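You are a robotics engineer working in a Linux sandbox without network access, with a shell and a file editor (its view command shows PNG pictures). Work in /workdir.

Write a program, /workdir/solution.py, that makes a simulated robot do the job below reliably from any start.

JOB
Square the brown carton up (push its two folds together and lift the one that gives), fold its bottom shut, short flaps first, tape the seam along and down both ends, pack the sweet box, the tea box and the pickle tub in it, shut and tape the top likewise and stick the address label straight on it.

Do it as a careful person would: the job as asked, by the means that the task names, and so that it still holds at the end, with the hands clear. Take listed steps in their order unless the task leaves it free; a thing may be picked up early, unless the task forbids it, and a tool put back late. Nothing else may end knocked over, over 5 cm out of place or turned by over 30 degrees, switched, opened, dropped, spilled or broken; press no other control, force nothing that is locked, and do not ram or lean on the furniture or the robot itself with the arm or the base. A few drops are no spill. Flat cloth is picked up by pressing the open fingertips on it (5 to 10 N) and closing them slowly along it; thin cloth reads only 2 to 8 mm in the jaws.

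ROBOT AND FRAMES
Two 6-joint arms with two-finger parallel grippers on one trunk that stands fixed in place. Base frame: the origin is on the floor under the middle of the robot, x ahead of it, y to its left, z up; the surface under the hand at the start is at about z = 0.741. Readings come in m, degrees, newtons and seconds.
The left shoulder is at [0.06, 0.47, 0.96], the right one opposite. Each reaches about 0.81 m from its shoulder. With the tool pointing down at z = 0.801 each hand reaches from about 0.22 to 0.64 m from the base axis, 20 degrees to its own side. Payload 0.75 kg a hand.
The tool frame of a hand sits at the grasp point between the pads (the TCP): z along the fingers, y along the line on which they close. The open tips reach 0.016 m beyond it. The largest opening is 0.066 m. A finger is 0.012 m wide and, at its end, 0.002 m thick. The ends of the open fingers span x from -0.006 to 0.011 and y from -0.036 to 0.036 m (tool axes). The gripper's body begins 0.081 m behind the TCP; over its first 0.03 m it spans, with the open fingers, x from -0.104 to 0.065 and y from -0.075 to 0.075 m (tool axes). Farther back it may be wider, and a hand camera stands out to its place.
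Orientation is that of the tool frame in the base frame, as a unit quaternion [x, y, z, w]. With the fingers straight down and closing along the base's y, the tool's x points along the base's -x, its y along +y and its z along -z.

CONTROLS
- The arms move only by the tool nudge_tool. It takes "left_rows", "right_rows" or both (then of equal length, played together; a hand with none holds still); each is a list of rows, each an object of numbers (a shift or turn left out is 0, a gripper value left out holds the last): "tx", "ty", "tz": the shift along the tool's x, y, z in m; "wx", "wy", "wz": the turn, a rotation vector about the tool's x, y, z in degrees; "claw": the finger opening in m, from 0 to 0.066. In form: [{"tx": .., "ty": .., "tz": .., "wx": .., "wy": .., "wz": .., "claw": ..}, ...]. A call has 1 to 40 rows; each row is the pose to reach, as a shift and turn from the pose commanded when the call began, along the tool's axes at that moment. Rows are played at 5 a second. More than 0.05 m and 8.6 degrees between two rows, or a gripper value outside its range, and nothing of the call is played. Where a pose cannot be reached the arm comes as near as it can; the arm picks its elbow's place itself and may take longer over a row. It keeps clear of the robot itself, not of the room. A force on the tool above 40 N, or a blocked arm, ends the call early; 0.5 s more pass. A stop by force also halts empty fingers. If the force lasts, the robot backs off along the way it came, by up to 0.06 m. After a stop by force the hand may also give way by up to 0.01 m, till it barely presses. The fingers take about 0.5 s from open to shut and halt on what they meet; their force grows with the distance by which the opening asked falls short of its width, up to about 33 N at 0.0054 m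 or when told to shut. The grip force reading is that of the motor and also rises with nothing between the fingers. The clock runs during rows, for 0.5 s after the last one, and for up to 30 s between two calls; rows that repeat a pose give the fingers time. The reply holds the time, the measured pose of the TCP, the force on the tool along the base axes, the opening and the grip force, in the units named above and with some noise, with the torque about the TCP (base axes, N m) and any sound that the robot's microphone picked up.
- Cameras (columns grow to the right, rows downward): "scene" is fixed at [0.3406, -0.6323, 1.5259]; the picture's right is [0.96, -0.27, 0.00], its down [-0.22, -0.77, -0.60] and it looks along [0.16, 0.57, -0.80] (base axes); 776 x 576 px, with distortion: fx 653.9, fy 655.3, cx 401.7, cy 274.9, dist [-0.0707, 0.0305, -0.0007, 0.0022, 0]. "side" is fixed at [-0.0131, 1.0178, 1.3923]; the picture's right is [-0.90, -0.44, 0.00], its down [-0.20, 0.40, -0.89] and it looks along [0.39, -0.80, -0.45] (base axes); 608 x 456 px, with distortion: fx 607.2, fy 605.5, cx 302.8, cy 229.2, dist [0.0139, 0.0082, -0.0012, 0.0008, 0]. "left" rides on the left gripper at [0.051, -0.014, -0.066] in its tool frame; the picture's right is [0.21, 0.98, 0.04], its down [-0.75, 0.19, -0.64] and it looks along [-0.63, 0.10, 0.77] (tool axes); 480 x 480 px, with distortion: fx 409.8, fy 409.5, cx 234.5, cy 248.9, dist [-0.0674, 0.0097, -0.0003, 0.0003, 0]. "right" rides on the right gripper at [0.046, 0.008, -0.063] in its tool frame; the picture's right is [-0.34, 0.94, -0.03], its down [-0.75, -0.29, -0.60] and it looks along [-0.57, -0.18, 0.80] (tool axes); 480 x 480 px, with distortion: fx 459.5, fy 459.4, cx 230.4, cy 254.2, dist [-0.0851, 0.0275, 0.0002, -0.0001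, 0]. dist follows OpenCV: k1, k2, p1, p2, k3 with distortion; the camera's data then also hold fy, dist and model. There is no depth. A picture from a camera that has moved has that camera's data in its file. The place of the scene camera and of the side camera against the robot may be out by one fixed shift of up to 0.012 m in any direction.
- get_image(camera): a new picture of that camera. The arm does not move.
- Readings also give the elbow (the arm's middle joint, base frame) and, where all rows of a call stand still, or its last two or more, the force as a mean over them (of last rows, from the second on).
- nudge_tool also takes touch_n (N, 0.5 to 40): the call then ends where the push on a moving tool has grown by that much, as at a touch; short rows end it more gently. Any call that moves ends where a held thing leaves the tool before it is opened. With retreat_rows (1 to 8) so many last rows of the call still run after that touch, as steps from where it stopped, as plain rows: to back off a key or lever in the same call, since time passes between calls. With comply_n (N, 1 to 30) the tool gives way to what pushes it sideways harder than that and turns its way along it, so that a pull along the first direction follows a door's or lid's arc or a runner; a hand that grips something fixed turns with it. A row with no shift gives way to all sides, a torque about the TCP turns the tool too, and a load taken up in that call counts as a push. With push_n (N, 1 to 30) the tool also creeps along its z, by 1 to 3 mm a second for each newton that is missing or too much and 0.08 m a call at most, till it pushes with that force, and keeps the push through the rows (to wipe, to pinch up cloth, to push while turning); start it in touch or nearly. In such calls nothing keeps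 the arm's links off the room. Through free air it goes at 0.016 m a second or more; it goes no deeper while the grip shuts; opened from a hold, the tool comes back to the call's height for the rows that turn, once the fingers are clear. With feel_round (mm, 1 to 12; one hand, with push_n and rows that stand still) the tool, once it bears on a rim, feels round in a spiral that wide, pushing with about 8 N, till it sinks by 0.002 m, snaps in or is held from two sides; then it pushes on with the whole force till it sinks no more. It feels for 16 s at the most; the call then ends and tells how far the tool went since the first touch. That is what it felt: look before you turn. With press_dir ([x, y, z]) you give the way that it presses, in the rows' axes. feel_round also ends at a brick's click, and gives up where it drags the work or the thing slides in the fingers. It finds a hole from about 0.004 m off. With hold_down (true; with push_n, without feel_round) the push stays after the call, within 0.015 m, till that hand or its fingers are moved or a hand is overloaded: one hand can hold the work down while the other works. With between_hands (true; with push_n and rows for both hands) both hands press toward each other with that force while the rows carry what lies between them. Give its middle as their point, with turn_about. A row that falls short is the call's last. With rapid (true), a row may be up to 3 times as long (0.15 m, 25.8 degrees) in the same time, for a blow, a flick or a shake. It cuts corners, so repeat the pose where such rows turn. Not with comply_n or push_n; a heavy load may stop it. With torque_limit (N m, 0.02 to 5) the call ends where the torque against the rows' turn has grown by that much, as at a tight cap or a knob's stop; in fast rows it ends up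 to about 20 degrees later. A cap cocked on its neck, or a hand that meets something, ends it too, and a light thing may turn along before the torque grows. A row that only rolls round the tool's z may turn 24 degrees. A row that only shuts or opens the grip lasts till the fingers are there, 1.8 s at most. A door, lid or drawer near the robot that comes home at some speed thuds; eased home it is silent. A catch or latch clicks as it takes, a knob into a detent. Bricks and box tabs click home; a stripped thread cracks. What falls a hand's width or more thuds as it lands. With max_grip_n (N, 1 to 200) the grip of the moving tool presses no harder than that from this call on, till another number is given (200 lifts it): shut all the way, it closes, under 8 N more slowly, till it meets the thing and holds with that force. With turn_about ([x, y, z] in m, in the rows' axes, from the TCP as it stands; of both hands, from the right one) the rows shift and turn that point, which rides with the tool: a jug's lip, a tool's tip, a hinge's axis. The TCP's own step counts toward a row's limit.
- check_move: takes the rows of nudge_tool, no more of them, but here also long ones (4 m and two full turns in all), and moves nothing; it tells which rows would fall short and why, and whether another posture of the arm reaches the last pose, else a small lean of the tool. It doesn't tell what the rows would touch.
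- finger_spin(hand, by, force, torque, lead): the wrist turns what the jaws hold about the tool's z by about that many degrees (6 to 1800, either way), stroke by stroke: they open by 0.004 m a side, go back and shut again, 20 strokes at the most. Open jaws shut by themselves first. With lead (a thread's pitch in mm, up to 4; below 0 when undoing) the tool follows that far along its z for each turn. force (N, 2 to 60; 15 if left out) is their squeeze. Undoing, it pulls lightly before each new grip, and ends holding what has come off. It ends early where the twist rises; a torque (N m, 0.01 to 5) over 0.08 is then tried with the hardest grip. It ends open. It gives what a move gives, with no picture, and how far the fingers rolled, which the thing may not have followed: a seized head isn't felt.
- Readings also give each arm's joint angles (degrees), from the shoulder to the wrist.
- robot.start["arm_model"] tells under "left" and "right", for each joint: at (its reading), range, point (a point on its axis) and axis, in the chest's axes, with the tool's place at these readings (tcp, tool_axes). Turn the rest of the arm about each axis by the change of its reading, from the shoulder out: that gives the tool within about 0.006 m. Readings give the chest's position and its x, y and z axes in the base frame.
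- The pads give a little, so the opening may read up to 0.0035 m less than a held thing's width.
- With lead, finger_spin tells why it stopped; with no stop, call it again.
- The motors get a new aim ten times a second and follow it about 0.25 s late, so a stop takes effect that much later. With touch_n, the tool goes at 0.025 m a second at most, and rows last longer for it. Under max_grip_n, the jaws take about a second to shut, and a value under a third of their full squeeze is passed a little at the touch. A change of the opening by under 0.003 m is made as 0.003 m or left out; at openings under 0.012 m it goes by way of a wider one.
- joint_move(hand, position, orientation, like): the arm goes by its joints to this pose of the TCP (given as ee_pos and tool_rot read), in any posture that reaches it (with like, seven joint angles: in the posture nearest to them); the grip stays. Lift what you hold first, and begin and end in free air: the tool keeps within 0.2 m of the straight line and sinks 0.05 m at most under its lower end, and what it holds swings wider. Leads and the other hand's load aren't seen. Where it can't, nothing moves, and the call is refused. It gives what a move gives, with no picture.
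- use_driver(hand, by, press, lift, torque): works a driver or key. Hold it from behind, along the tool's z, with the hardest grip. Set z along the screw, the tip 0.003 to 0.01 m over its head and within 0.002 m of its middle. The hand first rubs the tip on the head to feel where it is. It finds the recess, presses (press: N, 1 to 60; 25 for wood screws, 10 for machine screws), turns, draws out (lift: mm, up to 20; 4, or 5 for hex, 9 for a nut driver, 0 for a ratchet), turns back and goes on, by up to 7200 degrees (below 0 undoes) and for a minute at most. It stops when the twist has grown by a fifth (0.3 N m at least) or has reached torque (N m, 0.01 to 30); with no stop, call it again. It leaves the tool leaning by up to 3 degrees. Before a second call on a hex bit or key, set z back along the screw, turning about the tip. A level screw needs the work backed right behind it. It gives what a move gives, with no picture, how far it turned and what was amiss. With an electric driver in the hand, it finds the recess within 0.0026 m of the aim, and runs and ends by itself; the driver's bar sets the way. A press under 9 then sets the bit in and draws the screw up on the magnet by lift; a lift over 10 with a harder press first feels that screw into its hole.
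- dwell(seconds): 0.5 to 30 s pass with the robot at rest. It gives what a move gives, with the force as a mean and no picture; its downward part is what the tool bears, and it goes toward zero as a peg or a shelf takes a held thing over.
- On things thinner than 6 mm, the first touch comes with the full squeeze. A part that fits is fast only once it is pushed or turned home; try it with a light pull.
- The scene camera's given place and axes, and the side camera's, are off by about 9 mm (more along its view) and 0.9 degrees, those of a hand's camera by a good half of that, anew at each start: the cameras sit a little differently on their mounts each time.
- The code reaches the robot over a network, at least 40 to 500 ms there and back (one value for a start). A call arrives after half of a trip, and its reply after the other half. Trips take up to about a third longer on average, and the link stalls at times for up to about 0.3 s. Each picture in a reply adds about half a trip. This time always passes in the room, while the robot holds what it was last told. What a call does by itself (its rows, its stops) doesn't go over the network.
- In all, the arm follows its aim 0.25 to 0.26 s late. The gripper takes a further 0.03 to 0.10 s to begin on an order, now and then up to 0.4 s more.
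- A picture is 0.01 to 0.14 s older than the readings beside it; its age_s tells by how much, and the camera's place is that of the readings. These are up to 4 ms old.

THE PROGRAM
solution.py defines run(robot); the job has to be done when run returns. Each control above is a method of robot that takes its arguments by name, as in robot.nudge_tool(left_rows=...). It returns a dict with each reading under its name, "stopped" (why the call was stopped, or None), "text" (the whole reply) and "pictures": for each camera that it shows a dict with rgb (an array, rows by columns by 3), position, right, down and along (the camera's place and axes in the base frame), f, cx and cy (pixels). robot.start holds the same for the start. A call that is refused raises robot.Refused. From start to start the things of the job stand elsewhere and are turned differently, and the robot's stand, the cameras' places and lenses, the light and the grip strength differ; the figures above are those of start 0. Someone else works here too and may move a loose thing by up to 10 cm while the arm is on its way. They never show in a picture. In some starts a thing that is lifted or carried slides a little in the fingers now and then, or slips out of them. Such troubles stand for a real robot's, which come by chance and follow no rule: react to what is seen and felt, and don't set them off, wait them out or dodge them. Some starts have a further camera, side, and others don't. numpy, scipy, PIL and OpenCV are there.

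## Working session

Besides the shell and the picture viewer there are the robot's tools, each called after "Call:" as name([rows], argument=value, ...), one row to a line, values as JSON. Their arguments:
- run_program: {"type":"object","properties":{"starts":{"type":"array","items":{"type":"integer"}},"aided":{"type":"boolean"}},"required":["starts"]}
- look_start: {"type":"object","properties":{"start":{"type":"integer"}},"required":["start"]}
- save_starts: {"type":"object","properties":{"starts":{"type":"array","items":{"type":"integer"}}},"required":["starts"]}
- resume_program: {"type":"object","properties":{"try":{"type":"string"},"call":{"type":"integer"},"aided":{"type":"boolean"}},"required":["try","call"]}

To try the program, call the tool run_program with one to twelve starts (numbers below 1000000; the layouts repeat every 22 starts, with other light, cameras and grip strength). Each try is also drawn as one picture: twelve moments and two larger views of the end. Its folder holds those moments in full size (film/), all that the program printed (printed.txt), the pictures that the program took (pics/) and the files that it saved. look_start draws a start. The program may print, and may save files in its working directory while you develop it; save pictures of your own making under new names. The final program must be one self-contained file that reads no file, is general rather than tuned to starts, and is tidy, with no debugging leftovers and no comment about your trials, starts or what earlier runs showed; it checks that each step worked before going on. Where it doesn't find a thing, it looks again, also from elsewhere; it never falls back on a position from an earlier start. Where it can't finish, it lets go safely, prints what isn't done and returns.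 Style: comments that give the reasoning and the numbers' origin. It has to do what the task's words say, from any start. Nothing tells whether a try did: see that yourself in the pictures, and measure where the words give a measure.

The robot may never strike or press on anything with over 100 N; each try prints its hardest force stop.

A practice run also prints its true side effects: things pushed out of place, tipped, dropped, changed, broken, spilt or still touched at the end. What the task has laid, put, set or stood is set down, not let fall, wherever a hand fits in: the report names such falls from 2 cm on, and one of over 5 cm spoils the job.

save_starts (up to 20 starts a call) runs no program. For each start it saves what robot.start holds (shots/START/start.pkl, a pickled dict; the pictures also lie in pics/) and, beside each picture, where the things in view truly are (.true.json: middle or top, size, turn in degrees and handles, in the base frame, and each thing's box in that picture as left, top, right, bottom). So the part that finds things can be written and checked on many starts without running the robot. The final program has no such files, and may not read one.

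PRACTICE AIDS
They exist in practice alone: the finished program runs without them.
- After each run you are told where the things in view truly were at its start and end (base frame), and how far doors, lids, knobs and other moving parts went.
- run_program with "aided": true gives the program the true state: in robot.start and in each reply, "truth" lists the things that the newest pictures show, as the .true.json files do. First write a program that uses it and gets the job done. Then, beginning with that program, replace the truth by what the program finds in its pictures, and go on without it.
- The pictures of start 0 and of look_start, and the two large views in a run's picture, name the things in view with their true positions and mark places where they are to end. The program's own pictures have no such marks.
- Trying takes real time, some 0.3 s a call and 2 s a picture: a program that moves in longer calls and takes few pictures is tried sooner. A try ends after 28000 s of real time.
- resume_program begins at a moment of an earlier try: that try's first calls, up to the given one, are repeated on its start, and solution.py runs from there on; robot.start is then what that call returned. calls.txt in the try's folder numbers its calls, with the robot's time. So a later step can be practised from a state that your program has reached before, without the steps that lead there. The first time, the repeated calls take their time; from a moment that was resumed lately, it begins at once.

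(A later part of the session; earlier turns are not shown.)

```bash
cd /workdir && cat src/h_job.py
```

```text
# ======================================================================== the job

class Job:
    def __init__(self, robot):
        self.body = Body(robot)
        self.bench = Bench(self.body)
        self.plan = Plan(self.bench)
        self.left, self.right = self.body.arms
        self.gun_shift = Pose()         # how far the robot has moved the tape gun from where it lay
        self.folding = True             # whether the upper short flaps may have been bent
        self.tacked = False             # whether tape holds the upper flaps down
        self.slip = np.zeros(3)         # how far the gun's roller has slid in the hand, in the gun's axes
        self.label_manner = None        # how the hand has taken the label

    def steps(self):
        """What is to be done, in order."""
        (sweets, tea, tub), plan = self.bench.goods, self.plan
        return [('finding the things', self.bench.survey), ('planning where to work', self.prepare), ('making room', self.clear),
                ('opening the carton', self.open_carton), ('squaring it up', self.square), ('setting it in place', lambda: self.set_in_place(plan.bottom)),
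                ('shutting the bottom', self.shut), ('taping the bottom', self.tape), ('seeing that there is still room', self.clear),
                ('turning the carton over', self.turn_over), ('spreading its top flaps', self.splay),
                ('packing the sweet box', lambda: self.pack(sweets, 1)), ('packing the tea box', lambda: self.pack(tea, -1)),
                ('packing the pickle tub', lambda: self.pack(tub, 0)), ('setting it in place again', lambda: self.set_in_place(plan.top)),
                ('shutting the top', self.shut), ('taping the top', self.tape), ('sticking the label on', self.stick_label)]

    def work(self):
        undone = [name for name, _ in itertools.dropwhile(lambda step: self.accomplish(*step), self.steps())]
        if self.bench.gun.pose and not self.accomplish('tidying up', self.tidy_up):
            undone.append('tidying up')
        print('Not done: ' + ', '.join(undone) if undone else 'The carton is packed, taped and labelled.')

    def accomplish(self, name, step):
        """Whether the step gets done. If it fails, for whatever reason, it is begun anew from the state that it has left."""
        for attempt in range(4):
            try:
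                if attempt and self.bench.carton:
                    self.look_again()
                step()
                return True
            except Exception as trouble:
                print(f'Trouble with {name}: {trouble}')
                self.let_go()
        return False

    def let_go(self):
        """Draw both hands out of the work, put back what they carry and park them."""
        arms = sorted(self.body.arms, key=lambda arm: bool(arm.holding))
        for arm in arms[::-1]:
            if not arm.idle:
                self.withdraw(arm)
        for arm in arms:
            with suppress(Failed):
                if arm.holding and arm.holding.home:
                    self.put_back(arm)
                self.body.park(arm)

    def look_again(self):
        """Find the carton in whatever shape it may have by now."""
        bench, arms, carton = self.bench, self.body.arms, self.bench.carton
        if not carton.stands:
            if bench.watch(arms, .03, corners=(2, 40)).corner < GIVEN:
                bench.carton.corner = FLAT.corner
        elif self.tacked:
            bench.watch(arms, .03)
        else:
            short = np.arange(4, 85, 16) if self.folding else ()
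            flaps = {key: [min(carton.flaps[key], DOWN - SPRING), *angles]
                     for key, angles in zip(carton.upper_flaps[::-1], [AJAR] * 2 + [short] * 2)}
            bench.watch(arms, .03, corners=(90, 90) if carton.upper == TOP else (12, 96), flaps=flaps)

    def prepare(self):
        self.persist(self.bench.gun, self.right, self.ready_gun)
        self.plan.make()

    def approach(self, thing, move):
        """Go to the second pose of the move that `move()` gives for the thing's place. Gives the move's poses.

        Someone may move the thing while the hand is on its way, so it looks from both poses.
        """
        bench, body, stayed = self.bench, self.body, False
        for _ in range(5):
            before, arm = thing.pose, getattr(self, move().hand)
            way, = body.begin(move())
            sure = bench.confirm(thing, bench.sight.picture(arm)) or stayed
            if sure and norm(thing.pose.p - before.p) < .012:
                way = [thing.pose @ before.inv() @ pose for pose in way]
                body.move(arm, way[1], step=.018)
                if sure := stayed or bench.lies_still(thing, bench.sight.picture(arm)):
                    return way
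                body.move(arm, way[0])
            if not sure:
                bench.seek(thing, arm)
            stayed = not sure and norm(thing.pose.p - before.p) < .012
        raise Failed(f'the {thing.name} is not where it seems to be')

    def grasp(self, arm, thing, hold, width, **options):
        """Go the last of the way to the hold and shut the jaws, which should then stand that wide."""
        body = self.body
        body.settle(arm)
        with suppress(Stopped):
            body.move(arm, hold, step=.012)
        if norm(arm.pose.p - hold.p) > .009:
            raise Missed(f'the fingers came down on the {thing.name}')
        body.settle(arm)
        if abs(body.grip(arm, 0., **options) - width) > .2 * width:
            raise Missed(f'the jaws missed the {thing.name}')
        arm.carry(thing)

    def set_down(self, arm, low):
        """Lower what the hand holds till it bears at the hand's pose `low`, and let go."""
        body = self.body
        body.move(arm, lifted(low, .012), step=.014)
        body.settle(arm)
        with suppress(Stopped):
            body.move(arm, lifted(low, -.002), step=.005)
        if arm.pose.p[2] > low.p[2] + .015:
            raise Failed(f'the {arm.holding.name} has caught on something')
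        arm.carry(False)
        body.grip(arm, min(arm.width + .02, OPEN), max_grip_n=200)

    def put_back(self, arm):
        thing = arm.holding
        pose, (over, low, *away) = thing.home
        self.body.begin(Move(arm.hand, arm.width, [(0, [over, low])], touches=['table'], least=-.01))
        self.set_down(arm, low)
        self.bench.enter(thing, pose)
        self.body.move(arm, away)
        thing.home, arm.idle = None, True

    def withdraw(self, arm):
        """Draw the hand back and up as far as the arm can. Unless it carries something, it opens a little first."""
        arm.idle = True
        with suppress(Failed):
            self.body.move(arm, arm.pose)
            if not arm.holding:
                self.body.grip(arm, min(arm.width + .025, OPEN), max_grip_n=200)
        for back, up in ((.03, 0), (.015, .05)):
            with suppress(Failed):
                self.body.move(arm, lifted(arm.aim.back(back), up), step=.012)

    def regain(self, thing, arm, trouble):
        """The hand has missed the thing or lost it. It backs off and looks for it."""
        print(f'{trouble}; trying again')
        self.withdraw(arm)
        with suppress(Failed):
            self.bench.seek(thing, arm)

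    def persist(self, thing, arm, action):
        for _ in range(3):
            try:
                return action()
            except Missed as trouble:
                self.regain(thing, arm, trouble)
        return action()

    # -------------------------------------------------------------------- the goods

    def take(self, good, arm, dip):
        body = self.body
        above, over, hold = self.approach(good, lambda: taking(good, good.pose, arm.hand, dip, LEANS))
        self.grasp(arm, good, hold, good.size[1], max_grip_n=GENTLE)
        good.size[:2] *= (arm.width + .001) / good.size[1]
        good.home = good.pose, (over, hold, over, above)
        arm.carry(good, good.boxes(good_hold(good, dip).inv()))
        del body.things[good.name]
        body.move(arm, [over, above])

    def put_aside(self, good, arm, suits):
        """Move the good to a free spot that suits; False if this arm cannot."""
        bench, body = self.bench, self.body
        others = body.solids(without=['table', good.name])
        room = np.minimum(np.minimum(self.plan.keep_out.distance(bench.places + .03 * UP), others.distance(bench.places)), .085)
        places = bench.places[np.argsort(.05 * np.linalg.norm(bench.places - good.pose.p, axis=1) - room)]
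        spots = [placed(p, azimuth(p - shoulder('left')) + turn) for p in places for turn in (0, 35, -35, 70)]
        spots = [spot for spot in spots if others.distance(skin_of(good.boxes(spot))).min() > .028
                 and (bench.table.inv() @ skin_of(good.boxes(spot)))[:, 0].min() > .01]
        for dip in filter(lambda dip: self.body.can(taking(good, good.pose, arm.hand, dip, LEANS)), TAKING_DIPS):
            for spot in filter(lambda spot: suits(good, spot) and self.body.can(taking(good, spot, arm.hand, dip)), spots):
                try:
                    self.take(good, arm, dip)
                    (above, over, low), = body.begin(taking(good, spot, arm.hand, dip))
                    body.move(arm, over)
                    self.set_down(arm, low)
                    bench.enter(good, spot)
                    body.move(arm, [over, above])
                    arm.idle = True
                except Missed as trouble:
                    self.regain(good, arm, trouble)
                return True
        return False

    def clear(self):
        """Put the goods where they are out of the way and the left hand can take them for packing."""
        def in_reach(good, pose):
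            return self.body.can(taking(good, pose, 'left', TAKING_DIPS[1]))

        for _ in range(10):
            self.bench.review(self.left)
            waiting = [good for good in self.bench.goods if not self.plan.at_hand(good, good.pose)]
            if not (any(self.put_aside(good, self.left, self.plan.at_hand) for good in waiting)
                    or any(self.put_aside(good, self.right, in_reach) for good in waiting if not in_reach(good, good.pose))):
                return

    def pack(self, good, place):
        self.persist(good, self.left, lambda: self.put_in(good, place))

    def put_in(self, good, place):
        body, bench, arm, lid = self.body, self.bench, self.left, self.bench.carton.lid
        if bench.carton.covers(good.pose.p):
            return
        dip = body.choose(packing(lid, good, place), alone=True)[2]
        self.take(good, arm, dip)
        (high, over, low), _ = body.begin(packing(lid, good, place, [dip]))
        body.move(arm, over, step=.018)
        self.set_down(arm, low)
        good.pose = low @ good_hold(good, dip).inv()
        body.move(arm, [low.back(.025), over, high], step=.015)
        if not bench.packed(good):
            raise Missed(f'the {good.name} is not to be seen in the carton')

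    # -------------------------------------------------------------------- squaring up

    def drag(self):
        body, bench, flat = self.body, self.bench, self.bench.carton
        ways = {arm: body.begin(dragging(flat, self.plan.flat, arm.hand))[0] for arm in body.arms}
        body.move_both({arm: [way[1], arm.pressing(way[1], -10 * UP)] for arm, way in ways.items()}, step=.012)
        body.move_both({arm: [arm.pressing(b, 3 * unit(b.p - a.p + 1e-6) - 10 * UP) for a, b in zip(way[1:-2], way[2:-1])]
                        for arm, way in ways.items()}, step=.012)
        body.move_both({arm: way[-2:] for arm, way in ways.items()})
        bench.enter_carton(flat.at(sliding(flat, self.plan.flat)[-1]))
        bench.watch([self.right], .03, corners=(2, 40) if flat.corner > GIVEN else None)

    def squeeze(self, higher):
        """Push the folds together and lift the right one.

        It gives only if the push passes between the two layers; 4 mm above or below, it clamps them
        shut. So the right hand first feels for the table, and takes its height from there.
        """
        body, left, right, flat = self.body, self.left, self.right, self.bench.carton
        along = flat.pose.R[:, 0]
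        (_, before, *arc), tip = body.begin(popping(flat))
        (_, stop), = body.begin(stopping(flat))
        ground = lifted(before, self.bench.height - min((before @ corner)[2] for corner in (FRONT_TIP, REAR_TIP)))
        body.move_both({left: [lifted(stop, .008)], right: [lifted(ground, .008)]})
        body.settle(left, right)
        body.move_both({left: [left.pressing(stop, -10 * UP)], right: [right.pressing(ground, -8 * UP)]}, step=.008)
        higher += np.clip(right.pose.p[2] - ground.p[2], -.004, .005)
        body.move(right, lifted(before, higher))
        pushes = [push * unit(flat.edge(0) - pose @ tip) for pose, (_, push) in zip(arc, GIVING)]
        with suppress(Stopped):
            body.creep(right, lifted(arc[0], higher).shifted(-.01 * along), 4)
            body.move_both({right: [right.pressing(lifted(pose, higher), push, tip) for pose, push in zip(arc, pushes)],
                            left: [left.pressing(stop, -.6 * level(push) - 10 * UP) for push in pushes]}, step=.007)
        body.move_both({right: [right.pose, right.pose.shifted(.05 * along - .02 * UP)], left: [left.pose] * 2}, step=.01)
        body.move_both({right: [right.aim.shifted(.02 * along + .06 * UP)], left: [left.aim.shifted(.06 * UP - .015 * along)]})
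        left.idle = right.idle = True

    def open_carton(self):
        """Drag the carton to where it can be squeezed, and squeeze it till it gives. If it slides off meanwhile, it is dragged back."""
        def handy(flat):
            if flat.corner > GIVEN:
                return any(self.body.can(lifting(flat, self.plan.bend)) for lifting in (raising, rearing))
            return lies_at(flat, self.plan.flat)

        heights = [-.002, -.0035, 0, -.002, .002]
        while True:
            for _ in range(2):
                if not handy(self.bench.carton):
                    self.drag()
            if self.bench.carton.corner > GIVEN:
                return
            if not heights:
                raise Failed('the carton does not give')
            self.squeeze(heights.pop(0))
            self.look_again()

    def grip_card(self, arm):
        if self.body.grip(arm, 0.) < .0015:
            raise Failed('the carton is not in the jaws')

    def rear(self):
        """The lower finger lifts the fold while the jaws close. They squeeze the tube flat, but it opens again when they let go."""
        body, right, spot = self.body, self.right, self.plan.bend
        (_, before, take, pinch, *way, low, away), = body.begin(rearing(self.bench.carton, spot))
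        body.move(right, [before, take], step=.015)
        body.play({right: [take.toward(pinch, t) for t in np.linspace(0, 1, 8)]}, {right: np.linspace(.036, .014, 8)})
< truncated lines 290-518 >
...way, = body.begin(shifting_gun(gun.pose, gun.pose @ change))
        self.grasp(right, gun, way[1], HANDLE)
        body.move(right, way[2:-1], step=.008, turn=4)
        right.carry(False)
        body.grip(right, .048)
        self.bench.enter(gun, gun.pose @ change)
        if not gun.home:
            self.gun_shift = self.gun_shift @ change
        body.move(right, way[-1])
        self.bench.seek(gun, right)

    def ready_gun(self):
        """Where the wrist cannot turn to the handle's heading, or the trunk is in the way, the gun is first turned a little."""
        gun, others = self.bench.gun, self.body.solids(without=['table', 'tape gun'])
        changes = sorted(itertools.product((0, .02, -.02, .04), (0, .02, -.02, .04, -.04), range(-180, 180, 5)), key=lambda c: norm(c * np.array([600, 600, 1])))

        def handy(pose, play):
            return all(self.body.can(taking_gun(pose @ placed((0, 0, 0), turn))) for turn in np.arange(-play, play + 1, 2))

        def suits(change):
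            points = skin_of(gun.boxes(gun.pose @ change))
            return others.distance(points).min() > .01 and handy(gun.pose @ change, 6)

        for _ in range(3):
            if handy(gun.pose, 2):
                return
            self.bench.seek(gun, self.right)
            for change in filter(suits, (placed((x, y, 0), turn) for x, y, turn in changes)):
                if self.body.can(shifting_gun(gun.pose, gun.pose @ change)):
                    self.shift_gun(change)
                    break

    def right_gun(self):
        """The gun is laid down at a free spot near its own, with its handle about toward the shoulder."""
        body, gun, right = self.body, self.bench.gun, self.right
        others, foot = body.solids(without=['table', gun.name]), level(shoulder('right')) + self.bench.height * UP
        spots = [placed(foot + reach * heading(yaw), yaw + turn) for reach in (.36, .4, .44) for yaw in range(-40, 31, 10) for turn in (25, -25)]
        for spot in sorted(spots, key=lambda spot: norm(spot.p - gun.home[0].p)):
            if others.distance(skin_of(gun.boxes(spot))).min() > .02 and body.can(righting_gun(gun.pose, spot)):
                break
        else:
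            raise NoRoom('there is no room to turn the tape gun over')
        (_, take, *way, away), = body.begin(righting_gun(gun.pose, spot))
        self.grasp(right, gun, take, HANDLE)
        body.move(right, way, step=.015)
        right.carry(False)
        body.grip(right, .048)
        self.bench.enter(gun, spot)
        body.move(right, away)

    def take_gun(self):
        body, gun, right = self.body, self.bench.gun, self.right
        # It has a home only if it was taken and has not been put back: it has fallen.
        if gun.home and self.bench.gun_overturned(right):
            self.right_gun()
            if self.bench.gun_overturned(right):
                raise Missed('the tape gun still lies on its wrong side')
        self.ready_gun()
        above, before, hold, over = self.approach(gun, lambda: taking_gun(gun.pose))
        self.grasp(right, gun, hold, HANDLE)
        gun.home = gun.home or (gun.pose, (over, hold, before, above))
        right.carry(gun, gun.boxes(GUN_HOLD.inv()), (4., GUN_HOLD.inv() @ [.02, 0, .029]))
        del body.things[gun.name]
        body.move(right, over, step=.015)

    def return_gun(self):
        if not self.right.holding:
            self.take_gun()
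        elif self.roller()[0] < -WALL - .03:
            # Back along the seam: from the near end the joints would swing the gun high and wide.
            with suppress(OutOfReach):
                self.roll((-WALL - .045, ROOF + .04, 55, 0, 0), (0, ROOF + .04, 70, 0, 0), (WALL, ROOF + .04, 85, 0, 0), step=.025)
        self.put_back(self.right)

    def tidy_up(self):
        """The gun goes back as near to where it lay as the hand can bring it."""
        def restore():
            changes = (Pose().toward(self.gun_shift.inv(), share) for share in np.linspace(1, .2, 9))
            for change in itertools.islice((c for c in changes if self.body.can(shifting_gun(gun.pose, gun.pose @ c))), 1):
                self.shift_gun(change)

        gun = self.bench.gun
        if norm(self.gun_shift.p) > .025 or self.gun_shift.angle_to(Pose()) > 18:
            self.bench.seek(gun, self.right)
            self.persist(gun, self.right, restore)
        for arm in self.body.arms:
            self.body.park(arm)

    def roller(self):
        """Where the roller is, in the lid's axes."""
        return self.bench.carton.lid.inv() @ self.right.pose @ GUN_HOLD.inv() @ (ROLLER + self.slip)

    def roll(self, *stations, step=.007):
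        """Each station is the roller's x and z over the seam, the gun's slope, and the push along x and z. Gives where the roller is."""
        right, lid, roller = self.right, self.bench.carton.lid, GUN_HOLD.inv() @ ROLLER
        self.body.move(right, [right.pressing(rolling(lid, x, z, slope) @ Pose(-self.slip @ GUN_HOLD.R), lid.R @ [fx, 0, fz], roller)
                               for x, z, slope, fx, fz in stations], step=step, turn=4)
        if norm(self.roller()[::2] - stations[-1][:2]) > .03 + .0015 * norm(stations[-1][3:]):
            raise Failed('the tape gun has caught on something')
        return self.roller()

    def aim_gun(self):
        """The gun may have slid in the jaws on its way. The left hand's camera looks along the seam and shows where the roller is."""
        self.slip = np.zeros(3)
        expected = self.roll((*HOVER, 88, 0, 0), step=.012) + HANG
        seen = self.bench.find_roller(self.bench.sight.picture(self.left), expected)
        if seen is not None:
            # The gun points down, with its z to the right. Two millimetres may be the camera's error.
            _, beside, above = seen - expected - np.clip(seen - expected, -.002, .002)
            self.slip = np.array([-above, 0, -beside])
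        self.roll((WALL + .016, HOVER[1], 85, 0, 0), step=.012)

    def begin_strip(self, far):
        """Up the far wall and along a third of the seam.

        The tape takes hold under about 10 N. Unrolling it takes about 4 N and, on bare card, is heard as a rip.
        """
        body, roll = self.body, self.roll
        roll((WALL + .018, -TAIL - .006, far, 0, 0), (WALL + .012, -TAIL - .004, far, 0, 0), step=.012)
        body.settle(self.right)
        # The roller rises as it comes in: rolled back over its own start, the tape would snap.
        roll((WALL, -TAIL, far, -11, 1), step=.005)
        roll((WALL, -.03, far, -11, 2), (WALL, -.008, far, -11, 3), step=.01)
        # The roller has to be clear of the edge before it goes on, or it would push the carton along.
        over = ROOF + .007
        over += max(ROOF + .003 - roll((WALL, .002, far, -5, 4), (WALL - .002, over, 90, -2, 4))[2], 0)
        body.heard = ''
        roll((WALL - .002, over, 90, -2, 4), (END - .008, over, 85, -4, 2), (END - .016, ROOF, 85, -4, -7), (.04, ROOF, 85, -4, -8))
        roll((.04, ROOF, 85, 0, -10))
        if not (self.tacked or body.heard.endswith('rip')):
            raise Failed('the tape does not run along the seam')

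    def end_strip(self, near):
        """On along the seam and down the near wall; there the gun is tilted so that its blade cuts."""
        body, roll = self.body, self.roll
        roll((.03, ROOF, 85, -4, -8), (-.07, ROOF, 60, -4, -8), (.008 - END, ROOF, 38, -4, -8))
        # Again the roller has to be clear of the edge, but only just: drawn far out, the tape tears.
        over, flat = WALL + .002, near - 5
        over += np.clip(roll((-WALL, ROOF, 30, -4, -1), (-over, .006, flat, -3, -1))[0] + WALL + .003, -.004, .02)
        deep = roll((-over, .006, flat, -3, -1), (-over, -.003, flat, 0, -4), (-WALL, -.006, flat, 10, -3), (-WALL, -.016, flat, 10, -1), step=.005)[0] + WALL
        # The push turns the gun in the jaws. Then the roller seems to be in the wall, and it is lower than it seems.
        low = np.clip(deep, .003, .014) - TAIL
        roll((-WALL, low, near, 10, -1), step=.008)
        body.heard = ''
        for higher, slope in ((0, 46), (0, 54), (.002, 60), (.009, 54), (.011, 64), (.016, 70)):
            roll((-WALL, low + higher, slope, 10, -1))
            if body.heard.endswith('snap'):
                roll((-WALL - .03, low + higher, slope, 0, 0), (-WALL - .045, -.02, 50, 0, 0), step=.012)
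                return
        raise Failed('the tape is not cut')

    def lift_off(self, arm, distance=.07):
        self.body.move(arm, [arm.pose, arm.pose.back(distance)], step=.015)
        arm.idle = True

    def lay_strip(self):
        """Fetch the gun, run it over the seam and put it back; False if the strip was broken off.

        Each strip starts from a fresh grip, as the gun creeps in the jaws.
        """
        body, left, right, whole = self.body, self.left, self.right, False
        if left.idle:
            self.regain_hold()
        self.take_gun()
        lid = self.bench.carton.lid
        try:
            _, far, near = body.begin(taping(lid, self.bench.gun), .02, alone=True)
            self.aim_gun()
            self.begin_strip(far)
            # That much tape holds the flaps. The left hand makes way and holds the carton from the side.
            self.tacked = True
            self.lift_off(left)
            self.hold_down(steadying(lid))
            self.end_strip(near)
            whole = True
        except Failed as trouble:
            if not right.holding:
                raise
            print(trouble)
            outward = lid.R[:, 0] * np.sign(self.roller()[0])
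            with suppress(OutOfReach, Stopped):
                body.move(right, [right.pose, right.pose.shifted(.025 * outward + .01 * UP)], step=.01)
                body.move(right, lifted(right.aim, .04), step=.01)
        if self.tacked:
            self.lift_off(left)
            body.park(left)
        self.persist(self.bench.gun, right, self.return_gun)
        return whole

    def tape(self):
        """If the strip is not seen to be whole, another one is laid over it."""
        bench, strips = self.bench, 0
        for _ in range(4):
            strips += self.persist(bench.gun, self.right, self.lay_strip)
            if not self.tacked:
                self.check_hold()
                continue
            bench.watch(self.body.arms[::-1])
            if bench.taped():
                return
            if strips == 3:
                print('Three strips have been laid, yet the pictures do not show tape everywhere.')
                return
        raise Failed('the tape does not cover the seam and both ends')

    # -------------------------------------------------------------------- turning over

    def turn_over(self):
        body, bench, goal = self.body, self.bench, standing(self.plan.fill, upper=TOP)
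        if bench.carton.upper == TOP:
            return
        plans = {arm: body.begin(turning(bench.carton, goal, arm.hand)) for arm in body.arms}
        body.move_both({arm: [way[1].shifted(-.006 * inward[0])] for arm, (way, inward) in plans.items()})
        body.settle(*body.arms)
        squeezing = {arm: [arm.pressing(pose, 10 * n) for pose, n in zip(way[1:], inward)] for arm, (way, inward) in plans.items()}
        body.move_both({arm: way[:1] for arm, way in squeezing.items()}, step=.004)
        body.move_both({arm: way[1:-1] for arm, way in squeezing.items()}, step=.012)
        body.move_both({arm: way[-1:] for arm, way in squeezing.items()}, step=.005)
        body.move_both({arm: [arm.pose, way[-1]] for arm, (way, _) in plans.items()}, step=.008)
        self.folding = self.tacked = False
        bench.enter_carton(goal)
        bench.watch(body.arms)

    def splay(self):
        """Bend both long flaps outward, each against the other, so that the gripper fits in."""
        def keep_in_place():
            if norm((self.bench.carton.middle - self.plan.fill.p)[:2]) > .02:
                self.left.idle = self.right.idle = True
                with suppress(NoRoom):
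                    self.set_in_place(self.plan.fill)

        body = self.body
        keep_in_place()
        for _ in range(3):
            lid = self.bench.carton.lid
            ways = {arm: body.begin(splaying(lid, arm.hand))[0] for arm in body.arms}
            body.move_both({arm: way[1:2] for arm, way in ways.items()})
            body.move_both({arm: [arm.pressing(pose, folding_force(lid, EY * SIDE[arm.hand], min(f, 0), .058)) for pose, f in zip(way[1:], SPLAY)]
                            for arm, way in ways.items()}, step=.008)
            body.move_both({arm: [arm.pose, lifted(arm.pose, .09)] for arm in body.arms}, step=.012)
            _, rests = self.watch_flaps(body.arms, 0, 0, [-45, -25, -8], [-45, -25, -8])
            keep_in_place()
            if max(rests[2:]) < -25:
                return
        raise Failed('the long flaps do not stay spread')

    # -------------------------------------------------------------------- the label

    def press_label(self, x):
        (_, press), = self.body.begin(pressing_lid(self.bench.carton.lid, 'right', x, LABEL_SIDE, .03, (75, 68, 60, 52, 44)), .015)
        self.body.move(self.right, [press, self.right.pressing(press, -10 * UP)], step=.008, rest=2)

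    def take_label(self):
        body, left, label = self.body, self.left, self.bench.label
        self.bench.seek(label, left)
        (_, pinch, peeled), *manner = body.begin(taking_label(label, self.bench.carton.lid, body.can), .02)
        body.settle(left)
        body.move(left, pinch, step=.008)
        body.settle(left)
        body.grip(left, 0.)
        self.label_manner = manner
        left.carry(label, [Box(pinch.inv() @ label.pose, (-.057, .057), (-.038, .038), label.size[2] + np.array([-.03, .005]))])
        body.move(left, peeled, step=.006)
        body.move(left, lifted(peeled, .04), step=.012)

    def lay_label(self):
        """The right hand holds the label's far end down while the left draws its lower finger off the glue."""
        body, left, lid = self.body, self.left, self.bench.carton.lid
        (_, *way, off, away), = body.begin(laying_label(lid, *self.label_manner), .015)
        body.settle(left)
        body.move(left, way, step=.006)
        left.carry(False)
        self.press_label(.03)
        body.move(left, lifted(way[-1], .006), claw=.012, rest=3)
        body.move(left, off, step=.005)
        body.move(left, away, step=.012)
        body.park(left)
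        self.lift_off(self.right, .03)

    def stick_label(self):
        if not self.label_manner:
            self.take_label()
        if self.left.holding:
            self.lay_label()
        for x in (0, -.033):
            self.press_label(x)
            self.lift_off(self.right, .03)
        if not self.bench.labelled():
            self.label_manner = None
            raise Failed('the label is not to be seen on the lid')


def run(robot):
    Job(robot).work()
```

```bash
cd /workdir && cat an/chk.py an/nl.py; cat mk.sh; cat sm.sh; cat ed.py
```

```text
import dev,re
from dev import *
exec(open('an/tr.py').read().split('def draw')[0].split('from dev import *')[1])
class B: things={}
def redo(run,n,angles,corners=None):
    J=unp(f'runs/{run}/ck_s2.pkl')[2]; body=B(); body.casts={(k.hand if k else None):v for k,v in (getattr(J.body,'casts',None) or J.bench.sight.casts).items()}
    views,last,args,t,c=load(run,n)
    for v in views: v.body=body
    b=Bench.__new__(Bench); b.body=body; b.carton=last; key=last.upper_flaps[3]; d=b.track(views,args[0],args[1],{key:angles(last.flaps[key])})
    return (round(d.flaps[key]),round(norm((d.middle-t.middle)[:2])*1e3),round(norm((c.middle-t.middle)[:2])*1e3)) if d and c and t else None
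A=[];C=[]
for d in sorted(glob.glob('runs/08[14]_*')+glob.glob('runs/091*'))[int(sys.argv[1])::2]:
    s=open(d+'/log.txt').read()
    for end in ('bottom','top'):
        m=re.search(f'-- shutting the {end}\n(.*?)(\n--|$)',s,re.S)
        if not m: continue
        T=re.findall(r'track #(\d+)',m[1]); r=redo(d[5:],T[-1],lambda a:[DOWN,*AJAR]); q=redo(d[5:],T[-2],lambda a:[a,a-15]); A.append(r); C.append(q)
        if not r or r[0]<84 or r[1]>r[2]+2 or not q or abs(q[0]+44*(end=='top'))>6: print(d,end,r,q,flush=True)
print(len(A),np.mean([a for a in A if a],0))
if sys.argv[1]=='0': print([redo('091_start204',n,lambda a:[DOWN,*AJAR]) for n in re.findall(r'track #(\d+) v2',open('runs/091_start204/log.txt').read().split('-- taping the top')[1])])
from dev import *
for d in sorted(glob.glob('runs/'+sys.argv[1])):
    try: L=[e for e in pickle.load(open(d+'/log.pkl','rb')) if e['kind']=='nudge_tool']
    except Exception: continue
    for a,b,c in zip(L,L[1:],L[2:]):
        if len(c['kw'].get('left_rows',[]))==12 and 'right_rows' not in c['kw'] and 'left_rows' not in b['kw'] and len(a['kw'].get('right_rows',[]))>12 and 'left_rows' in a['kw']:
            T={t['name']:t for t in b['reply'].get('truth') or []}; C=T.get('brown carton')
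            A=Arm('right'); A.errors=b['errors'][1]; A.read(b['reply'])
            z=(A.pose@TIP)[2]-C['centre'][2] if C else 0
            f=lambda e,h:I(np.array(e['reply'][h+'_ft_force']))
            print(d[5:],a['n'],len(a['kw']['right_rows']),f(a,'right'),f(b,'right'),round(norm(b['reply']['right_ft_force'])),'L',f(b,'left'),f(c,'left'),round(norm(c['reply']['left_ft_force'])),'z',round(z*1e3),(c['reply'].get('stopped') or '')[:30])
if [ $1 = full ]; then X=; else X=exp/$1.py; fi
cat src/[a-z]_*.py src/dbg.py exp/full.py $X > solution.py
[ -n "$4" ] && echo "PRE='''$4'''" >> solution.py
if [ -n "$2" ]; then D=$(ls -d runs/$2 2>/dev/null || ls -d runs/$2*); if [ -f $D/ck/$3.pkl ]; then cp $D/ck/$3.pkl resume.pkl; else cp $D/ck_$3.pkl resume.pkl && grep "CK $3 " $D/log.txt; fi; fi
python3 -m py_compile solution.py
# sh sm.sh RUN [n]: summary: notable lines + last n lines of failed starts
for d in $(ls -d runs/$1* | sort -V); do echo "# $d $(grep '^--' $d/log.txt | tail -1)"; grep "^PRINT\|^WHY\|^EXC\|snap, \|stopped\|thud\|crack\|False" $d/log.txt | sed 's/; the commanded pose.*//; s/(the readings are from after the stop)//' | grep -v "^spot #\|^confirm #" | cut -c1-${2:-230}; done
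def sub(f,a,b):
    f=[g for g in __import__('glob').glob('/workdir/src/'+f+'_*.py')][0] if len(f)==1 else f
    s=open(f).read(); assert s.count(a)==1,(f,s.count(a),a); open(f,'w').write(s.replace(a,b))
def cut(f,a,b,new):
    f=__import__('glob').glob(f'/workdir/src/{f}_*.py')[0]
    s=open(f).read(); assert s.count(a)==1; i=s.index(a); j=s.index(b,i) if b else len(s); open(f,'w').write(s[:i]+new+s[j:])
```

```bash
cd /workdir && sed -n 288,520p src/h_job.py
```

```text
        body.play({right: [take.toward(pinch, t) for t in np.linspace(0, 1, 8)]}, {right: np.linspace(.036, .014, 8)})
        self.grip_card(right)
        body.move(right, way, step=.015, turn=6, rest=3)
        body.move(right, low, step=.006)
        self.bench.enter_carton(bent(lifted(spot, -.006), OPENED))
        body.play({right: [low] * 10}, {right: np.linspace(.012, .046, 10)})
        body.move(right, away, step=.012)
        self.bench.watch(body.arms, .03, corners=(4, 30))

    def square(self):
        """Stand the tube up, bend it past square since the creases spring back, and fold in a short flap that keeps it square."""
        body, bench, right, spot = self.body, self.bench, self.right, self.plan.bend
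        if not bench.carton.stands:
            self.open_carton()
            body.park(self.left)
            if not body.can(raising(bench.carton, spot)):
                self.rear()
        corner = bench.carton.corner if bench.carton.stands else OPENED
        if corner > SQUARISH and bench.carton.flaps[LEFT, BOTTOM] > CREASED:
            return
        way, hold = body.begin(raising(bench.carton, spot, corner))
        body.move(right, way[1:3])
        self.grip_card(right)
        body.move(right, way[3:11], rest=3)
        body.move(right, way[11], step=.008)
        bench.enter_carton(bent(spot, corner))
        if corner < SQUARISH and not any(self.bend(hold) for _ in range(3)):
            raise Failed('the tube does not stay open')
        if not any(self.crease() for _ in range(3)):
            raise Failed('the first short flap does not stay in')
        body.grip(right, .03)
        body.move(right, lifted(right.aim.back(.03), .012))
        bench.watch(body.arms, corners=(80, 96), flaps={(LEFT, BOTTOM): (50, 34, 18)})

    def bend(self, hold):
        body, bench, left, right, spot = self.body, self.bench, self.left, self.right, self.plan.bend
        first = bench.enter_carton(bent(spot, bench.carton.corner))
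        body.move(right, first.flap(BACK, BOTTOM) @ hold, step=.012)
        _, manner = body.begin(bending(spot, first.corner))
        for corners, gap in ((np.linspace(first.corner, OVERBENT, 12), 0), (np.linspace(150, 75, 6), .025)):
            tubes = [bent(spot, corner) for corner in corners]
            body.move_both({left: [pushing_wall(tube, *manner, gap) for tube in tubes],
                            right: [tube.flap(BACK, BOTTOM) @ hold for tube in tubes]}, step=.015)
        body.move(left, left.aim.back(.04))
        # The tube has turned in the jaws, so they let it settle on the table and take it anew.
        tube = bench.enter_carton(bent(lifted(spot, -.006), 84))
        body.move(right, lifted(tube.flap(BACK, BOTTOM) @ hold, -.003))
        body.grip(right, .024)
        tube = bench.watch([left], .03, corners=(12, 92))
        body.move(right, tube.flap(BACK, BOTTOM) @ hold, step=.008)
        self.grip_card(right)
        return tube.corner > SQUARISH

    def crease(self):
        body, bench, left, right, tube = self.body, self.bench, self.left, self.right, self.bench.carton
        square, hold = tube.at(tube.wall(BACK) @ Carton(Pose(), 90.).wall(BACK).inv(), 90.), right.aim
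        lid = placed(square.lid.p, azimuth(square.pose.R[:, 0]))
        way, = body.begin(creasing(lid))
        body.settle(left)
        self.fold(left, way[1:], [.8 * folding_force(lid, -EX, f, .058) for f in FOLD], hold, 0)
        body.move_both({left: [way[-1].shifted(lid.R @ [-.07, 0, .07])], right: [hold]})
        bench.enter_carton(square)
        return bench.watch([left], corners=(80, 96), flaps={(LEFT, BOTTOM): (50, 34, 18, 0)}).flaps[LEFT, BOTTOM] > CREASED

    def set_in_place(self, spot):
        body, stages = self.body, self.plan.passage(self.bench.carton, spot)
        move = carrying(stages)
        arm = getattr(self, move.hand)
        (_, take, *way, away), = body.begin(move)
        body.move(arm, take, step=.015)
        self.grip_card(arm)
        body.move(arm, way, step=.015, turn=6)
        body.grip(arm, .03)
        body.move(arm, away)
        self.bench.enter_carton(stages[-1])

    # -------------------------------------------------------------------- shutting

    def note_flaps(self, *angles):
        """Note the angles of the upper flaps: near and far short, far and near long."""
        carton = self.bench.carton
        carton.flaps.update(zip(carton.upper_flaps, angles))
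        self.bench.enter_carton(carton)

    def watch_flaps(self, arms, *angles):
        """Look at the standing carton. Gives its lid and the angles of its upper flaps.

        Each angle is given as a number where it is known, and else as a list of those that are likely.
        """
        self.note_flaps(*(np.ravel(angle)[0] for angle in angles))
        keys = self.bench.carton.upper_flaps
        unsure = {key: angle for key, angle in zip(keys, angles) if np.ndim(angle)}
        # Shut bottom flaps keep the carton square.
        square = all(self.bench.carton.flaps[k, BOTTOM] == DOWN for k in range(4))
        carton = self.bench.watch(arms, corners=(90, 90) if square else (80, 96), flaps=unsure)
        return carton.lid, [carton.flaps[key] for key in keys]

    def fold(self, arm, way, forces, hold, down, tip=TIP):
        """One hand folds a flap while the other, at `hold`, presses the carton down and takes up the sideways push."""
        other = self.body.other(arm)
        self.body.move_both({arm: [arm.pressing(pose, force, tip) for pose, force in zip(way, forces)],
                             other: [other.pressing(hold, -down * UP - .75 * level(force)) for force in forces]}, step=.008)

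    def sink(self, arm, height):
        """Press springy flaps harder or less hard, till the hand stands at that height."""
        for _ in range(4):
            if abs(arm.pose.p[2] - height) > .004:
                self.body.move(arm, lifted(arm.aim, np.clip(height - arm.pose.p[2], -.01, .01)), step=.005, rest=2)

    def shut(self):
        """Short flaps first. The flaps spring back, so one hand always holds down what has been folded.

        If the hands have had to let go, a long flap that has been folded still leans in so far that it keeps the short ones down.
        """
        near, *others = (self.bench.carton.flaps[key] for key in self.bench.carton.upper_flaps)
        lid, rests = self.watch_flaps(self.body.arms, [near, near - 15, near + 15], *([angle] for angle in others))
        self.folding = True
        if rests[2] < FOLDED:
            self.shut_short(lid, rests)
            lid, rests = self.watch_flaps([self.left], DOWN, DOWN, [rests[2]], rests[3])
            rests[2] = self.wring(lid, rests[2])
        if rests[3] < FOLDED:
            self.shut_long(lid, rests)
        else:
            self.span()

    def shut_short(self, lid, rests):
        body, left, right = self.body, self.left, self.right
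        far, near = body.begin(far_short(lid))[0], body.begin(near_short(lid))[0]
        pushes = [closing_force(lid, -EX, f, .052, rests[0]) for f in FOLD]
        pulls = [closing_force(lid, EX, f, .065, rests[1]) for f in FOLD[:-1]]
        tip, beyond = outer_tip(far[1].R, lid.R[:, 0]), .006 * lid.R[:, 0]
        if rests[0] < CREASED:
            # Two new creases are bent against each other; one alone would slide the carton along on its taped bottom.
            body.move(right, [far[1].shifted(2 * beyond), far[1].shifted(beyond)], step=.015)
            body.settle(left, right)
            body.move_both({left: [left.pressing(pose, push) for pose, push in zip(near[1:-1], pushes)],
                            right: [right.pressing(pose, pull, tip) for pose, pull in zip(far[1:-1], pulls)]}, step=.008)
            body.move(left, left.pressing(near[-1], -14 * UP), step=.008)
        else:
            stop = far[1].shifted(lid.R @ [.002, 0, -.036])
            body.move(right, [far[1].shifted(2 * beyond), stop.shifted(beyond)], step=.015)
            body.settle(left, right)
            self.fold(left, near[1:], pushes, stop, 0)
            body.move_both({left: [left.pressing(near[-1], -14 * UP)] * 2, right: [stop.shifted(beyond), far[1].shifted(beyond)]}, step=.012)
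            self.fold(right, far[1:-1], pulls, near[-1], 14, tip)
        body.move(right, [right.pressing(lifted(far[-1], .003), -5 * UP), right.pressing(far[-1], -8 * UP)], step=.005)
        # A centimetre deep: any higher and the long flap jams on the short ones, much deeper and it meets the hand.
        self.sink(right, far[-1].p[2] - .008)
        body.move_both({left: [lifted(near[-1], .015), near[-1].shifted(lid.R @ [-.09, 0, .03])],
                        right: [right.pressing(right.aim, -5 * UP)] * 2})
        self.sink(right, far[-1].p[2] - .01)

    def wring(self, lid, rest):
        body, left = self.body, self.left
        way, = body.begin(wringing(lid, rest), .015)
        body.move(left, way[1], step=.015)
        body.settle(left)
        body.grip(left, 0.)
        body.move(left, way[2:-1], step=.01)
        body.grip(left, .024)
        body.move(left, way[-1])
        self.note_flaps(DOWN, DOWN, wrung(rest))
        return wrung(rest)

    def shut_long(self, lid, rests):
        body, left, right = self.body, self.left, self.right
        rest = min(rests[2], FOLDED)
        way, = body.begin(far_long(lid, rest), .015)
        hold = way[-1]
        self.fold(left, way[1:], [closing_force(lid, EY, f, out, max(rests[2], 20)) for f, out in long_fold(rest)], right.aim, 1)
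        body.move(left, left.pressing(hold, -14 * UP))
        if not right.idle:
            body.move(right, [right.pose, right.pose.back(.12)])
        lid, rests = self.watch_flaps([right], DOWN, DOWN, DOWN, [rests[3], rests[3] - 15])
        _, y, z = lid.inv() @ left.pose @ FRONT_TIP
        if not .01 < y < .04 or abs(z) > .012:
            raise Failed('the left hand does not hold the far long flap down')

        way, = body.begin(near_long(lid, rests[3]))
        self.fold(right, way[1:], [closing_force(lid, -EY, f, out, rests[3]) for f, out in long_fold(rests[3])], hold, 14)
        body.move(right, right.pressing(way[-1], -10 * UP))

        # The left hand, tilted so that its free finger clears the near flap's edge, opens across the seam and holds both flaps.
        toward = np.sign(hold.R[:, 1] @ lid.R[:, 1])
        stages = [(0, 5), (0, 10)] + [(w, 10) for w in np.linspace(.012, .048, 6)] + [(.048, 10), (.048, 5), (.048, 0), (.048, 0)]
        rows = []
        for k, (opening, tilt) in enumerate(stages):
            tip = FRONT_TIP + EY * toward * opening / 2
            pose = with_tip(hold @ FRONT_TIP, rot(lid.R[:, 0], -tilt) @ hold.R, tip)
            rows.append(left.pressing(pose, -14 * UP, tip) if k < 9 else left.pressing(pose, -22 * UP, FRONT_TIP))
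        try:
            body.play({left: rows}, {left: [opening for opening, _ in stages]})
        except Stopped:
            if left.width < .044:
                raise
            body.move(left, left.pressing(left.pose, -22 * UP, FRONT_TIP), rest=3)
        body.move(right, [right.pose, right.pose.back(.08)])
        self.check_hold()

    def hold_down(self, move):
        (_, hold), = self.body.begin(move, .015)
        self.body.move(self.left, [hold, self.left.pressing(hold, -18 * UP)], step=.01)

    def span(self):
        self.hold_down(spanning(self.bench.carton.lid))
        self.check_hold()

    def regain_hold(self):
        carton = self.bench.carton
        if min(carton.flaps[key] for key in carton.upper_flaps[2:]) < FOLDED:
            self.shut()
        else:
            self.span()

    def check_hold(self):
        lid, rests = self.watch_flaps([self.right], DOWN, DOWN, DOWN, [DOWN, *AJAR])
        if rests[3] < DOWN - SPRING / 2:
            raise Failed('the near long flap is not down')
        self.note_flaps(DOWN, DOWN, DOWN, DOWN)
        tips = np.array([lid.inv() @ self.left.pose @ (FRONT_TIP + EY * side * self.left.width / 2) for side in (-1, 1)])
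        if tips[:, 1].min() > -.004 or tips[:, 1].max() < .004 or np.abs(tips[:, 2]).max() > .012:
            raise Failed('the left hand does not hold both long flaps down')

    # -------------------------------------------------------------------- taping

    def shift_gun(self, change):
        """Slide the gun to a pose that is given in its own axes."""
        body, gun, right = self.body, self.bench.gun, self.right
        way, = body.begin(shifting_gun(gun.pose, gun.pose @ change))
        self.grasp(right, gun, way[1], HANDLE)
        body.move(right, way[2:-1], step=.008, turn=4)
        right.carry(False)
```

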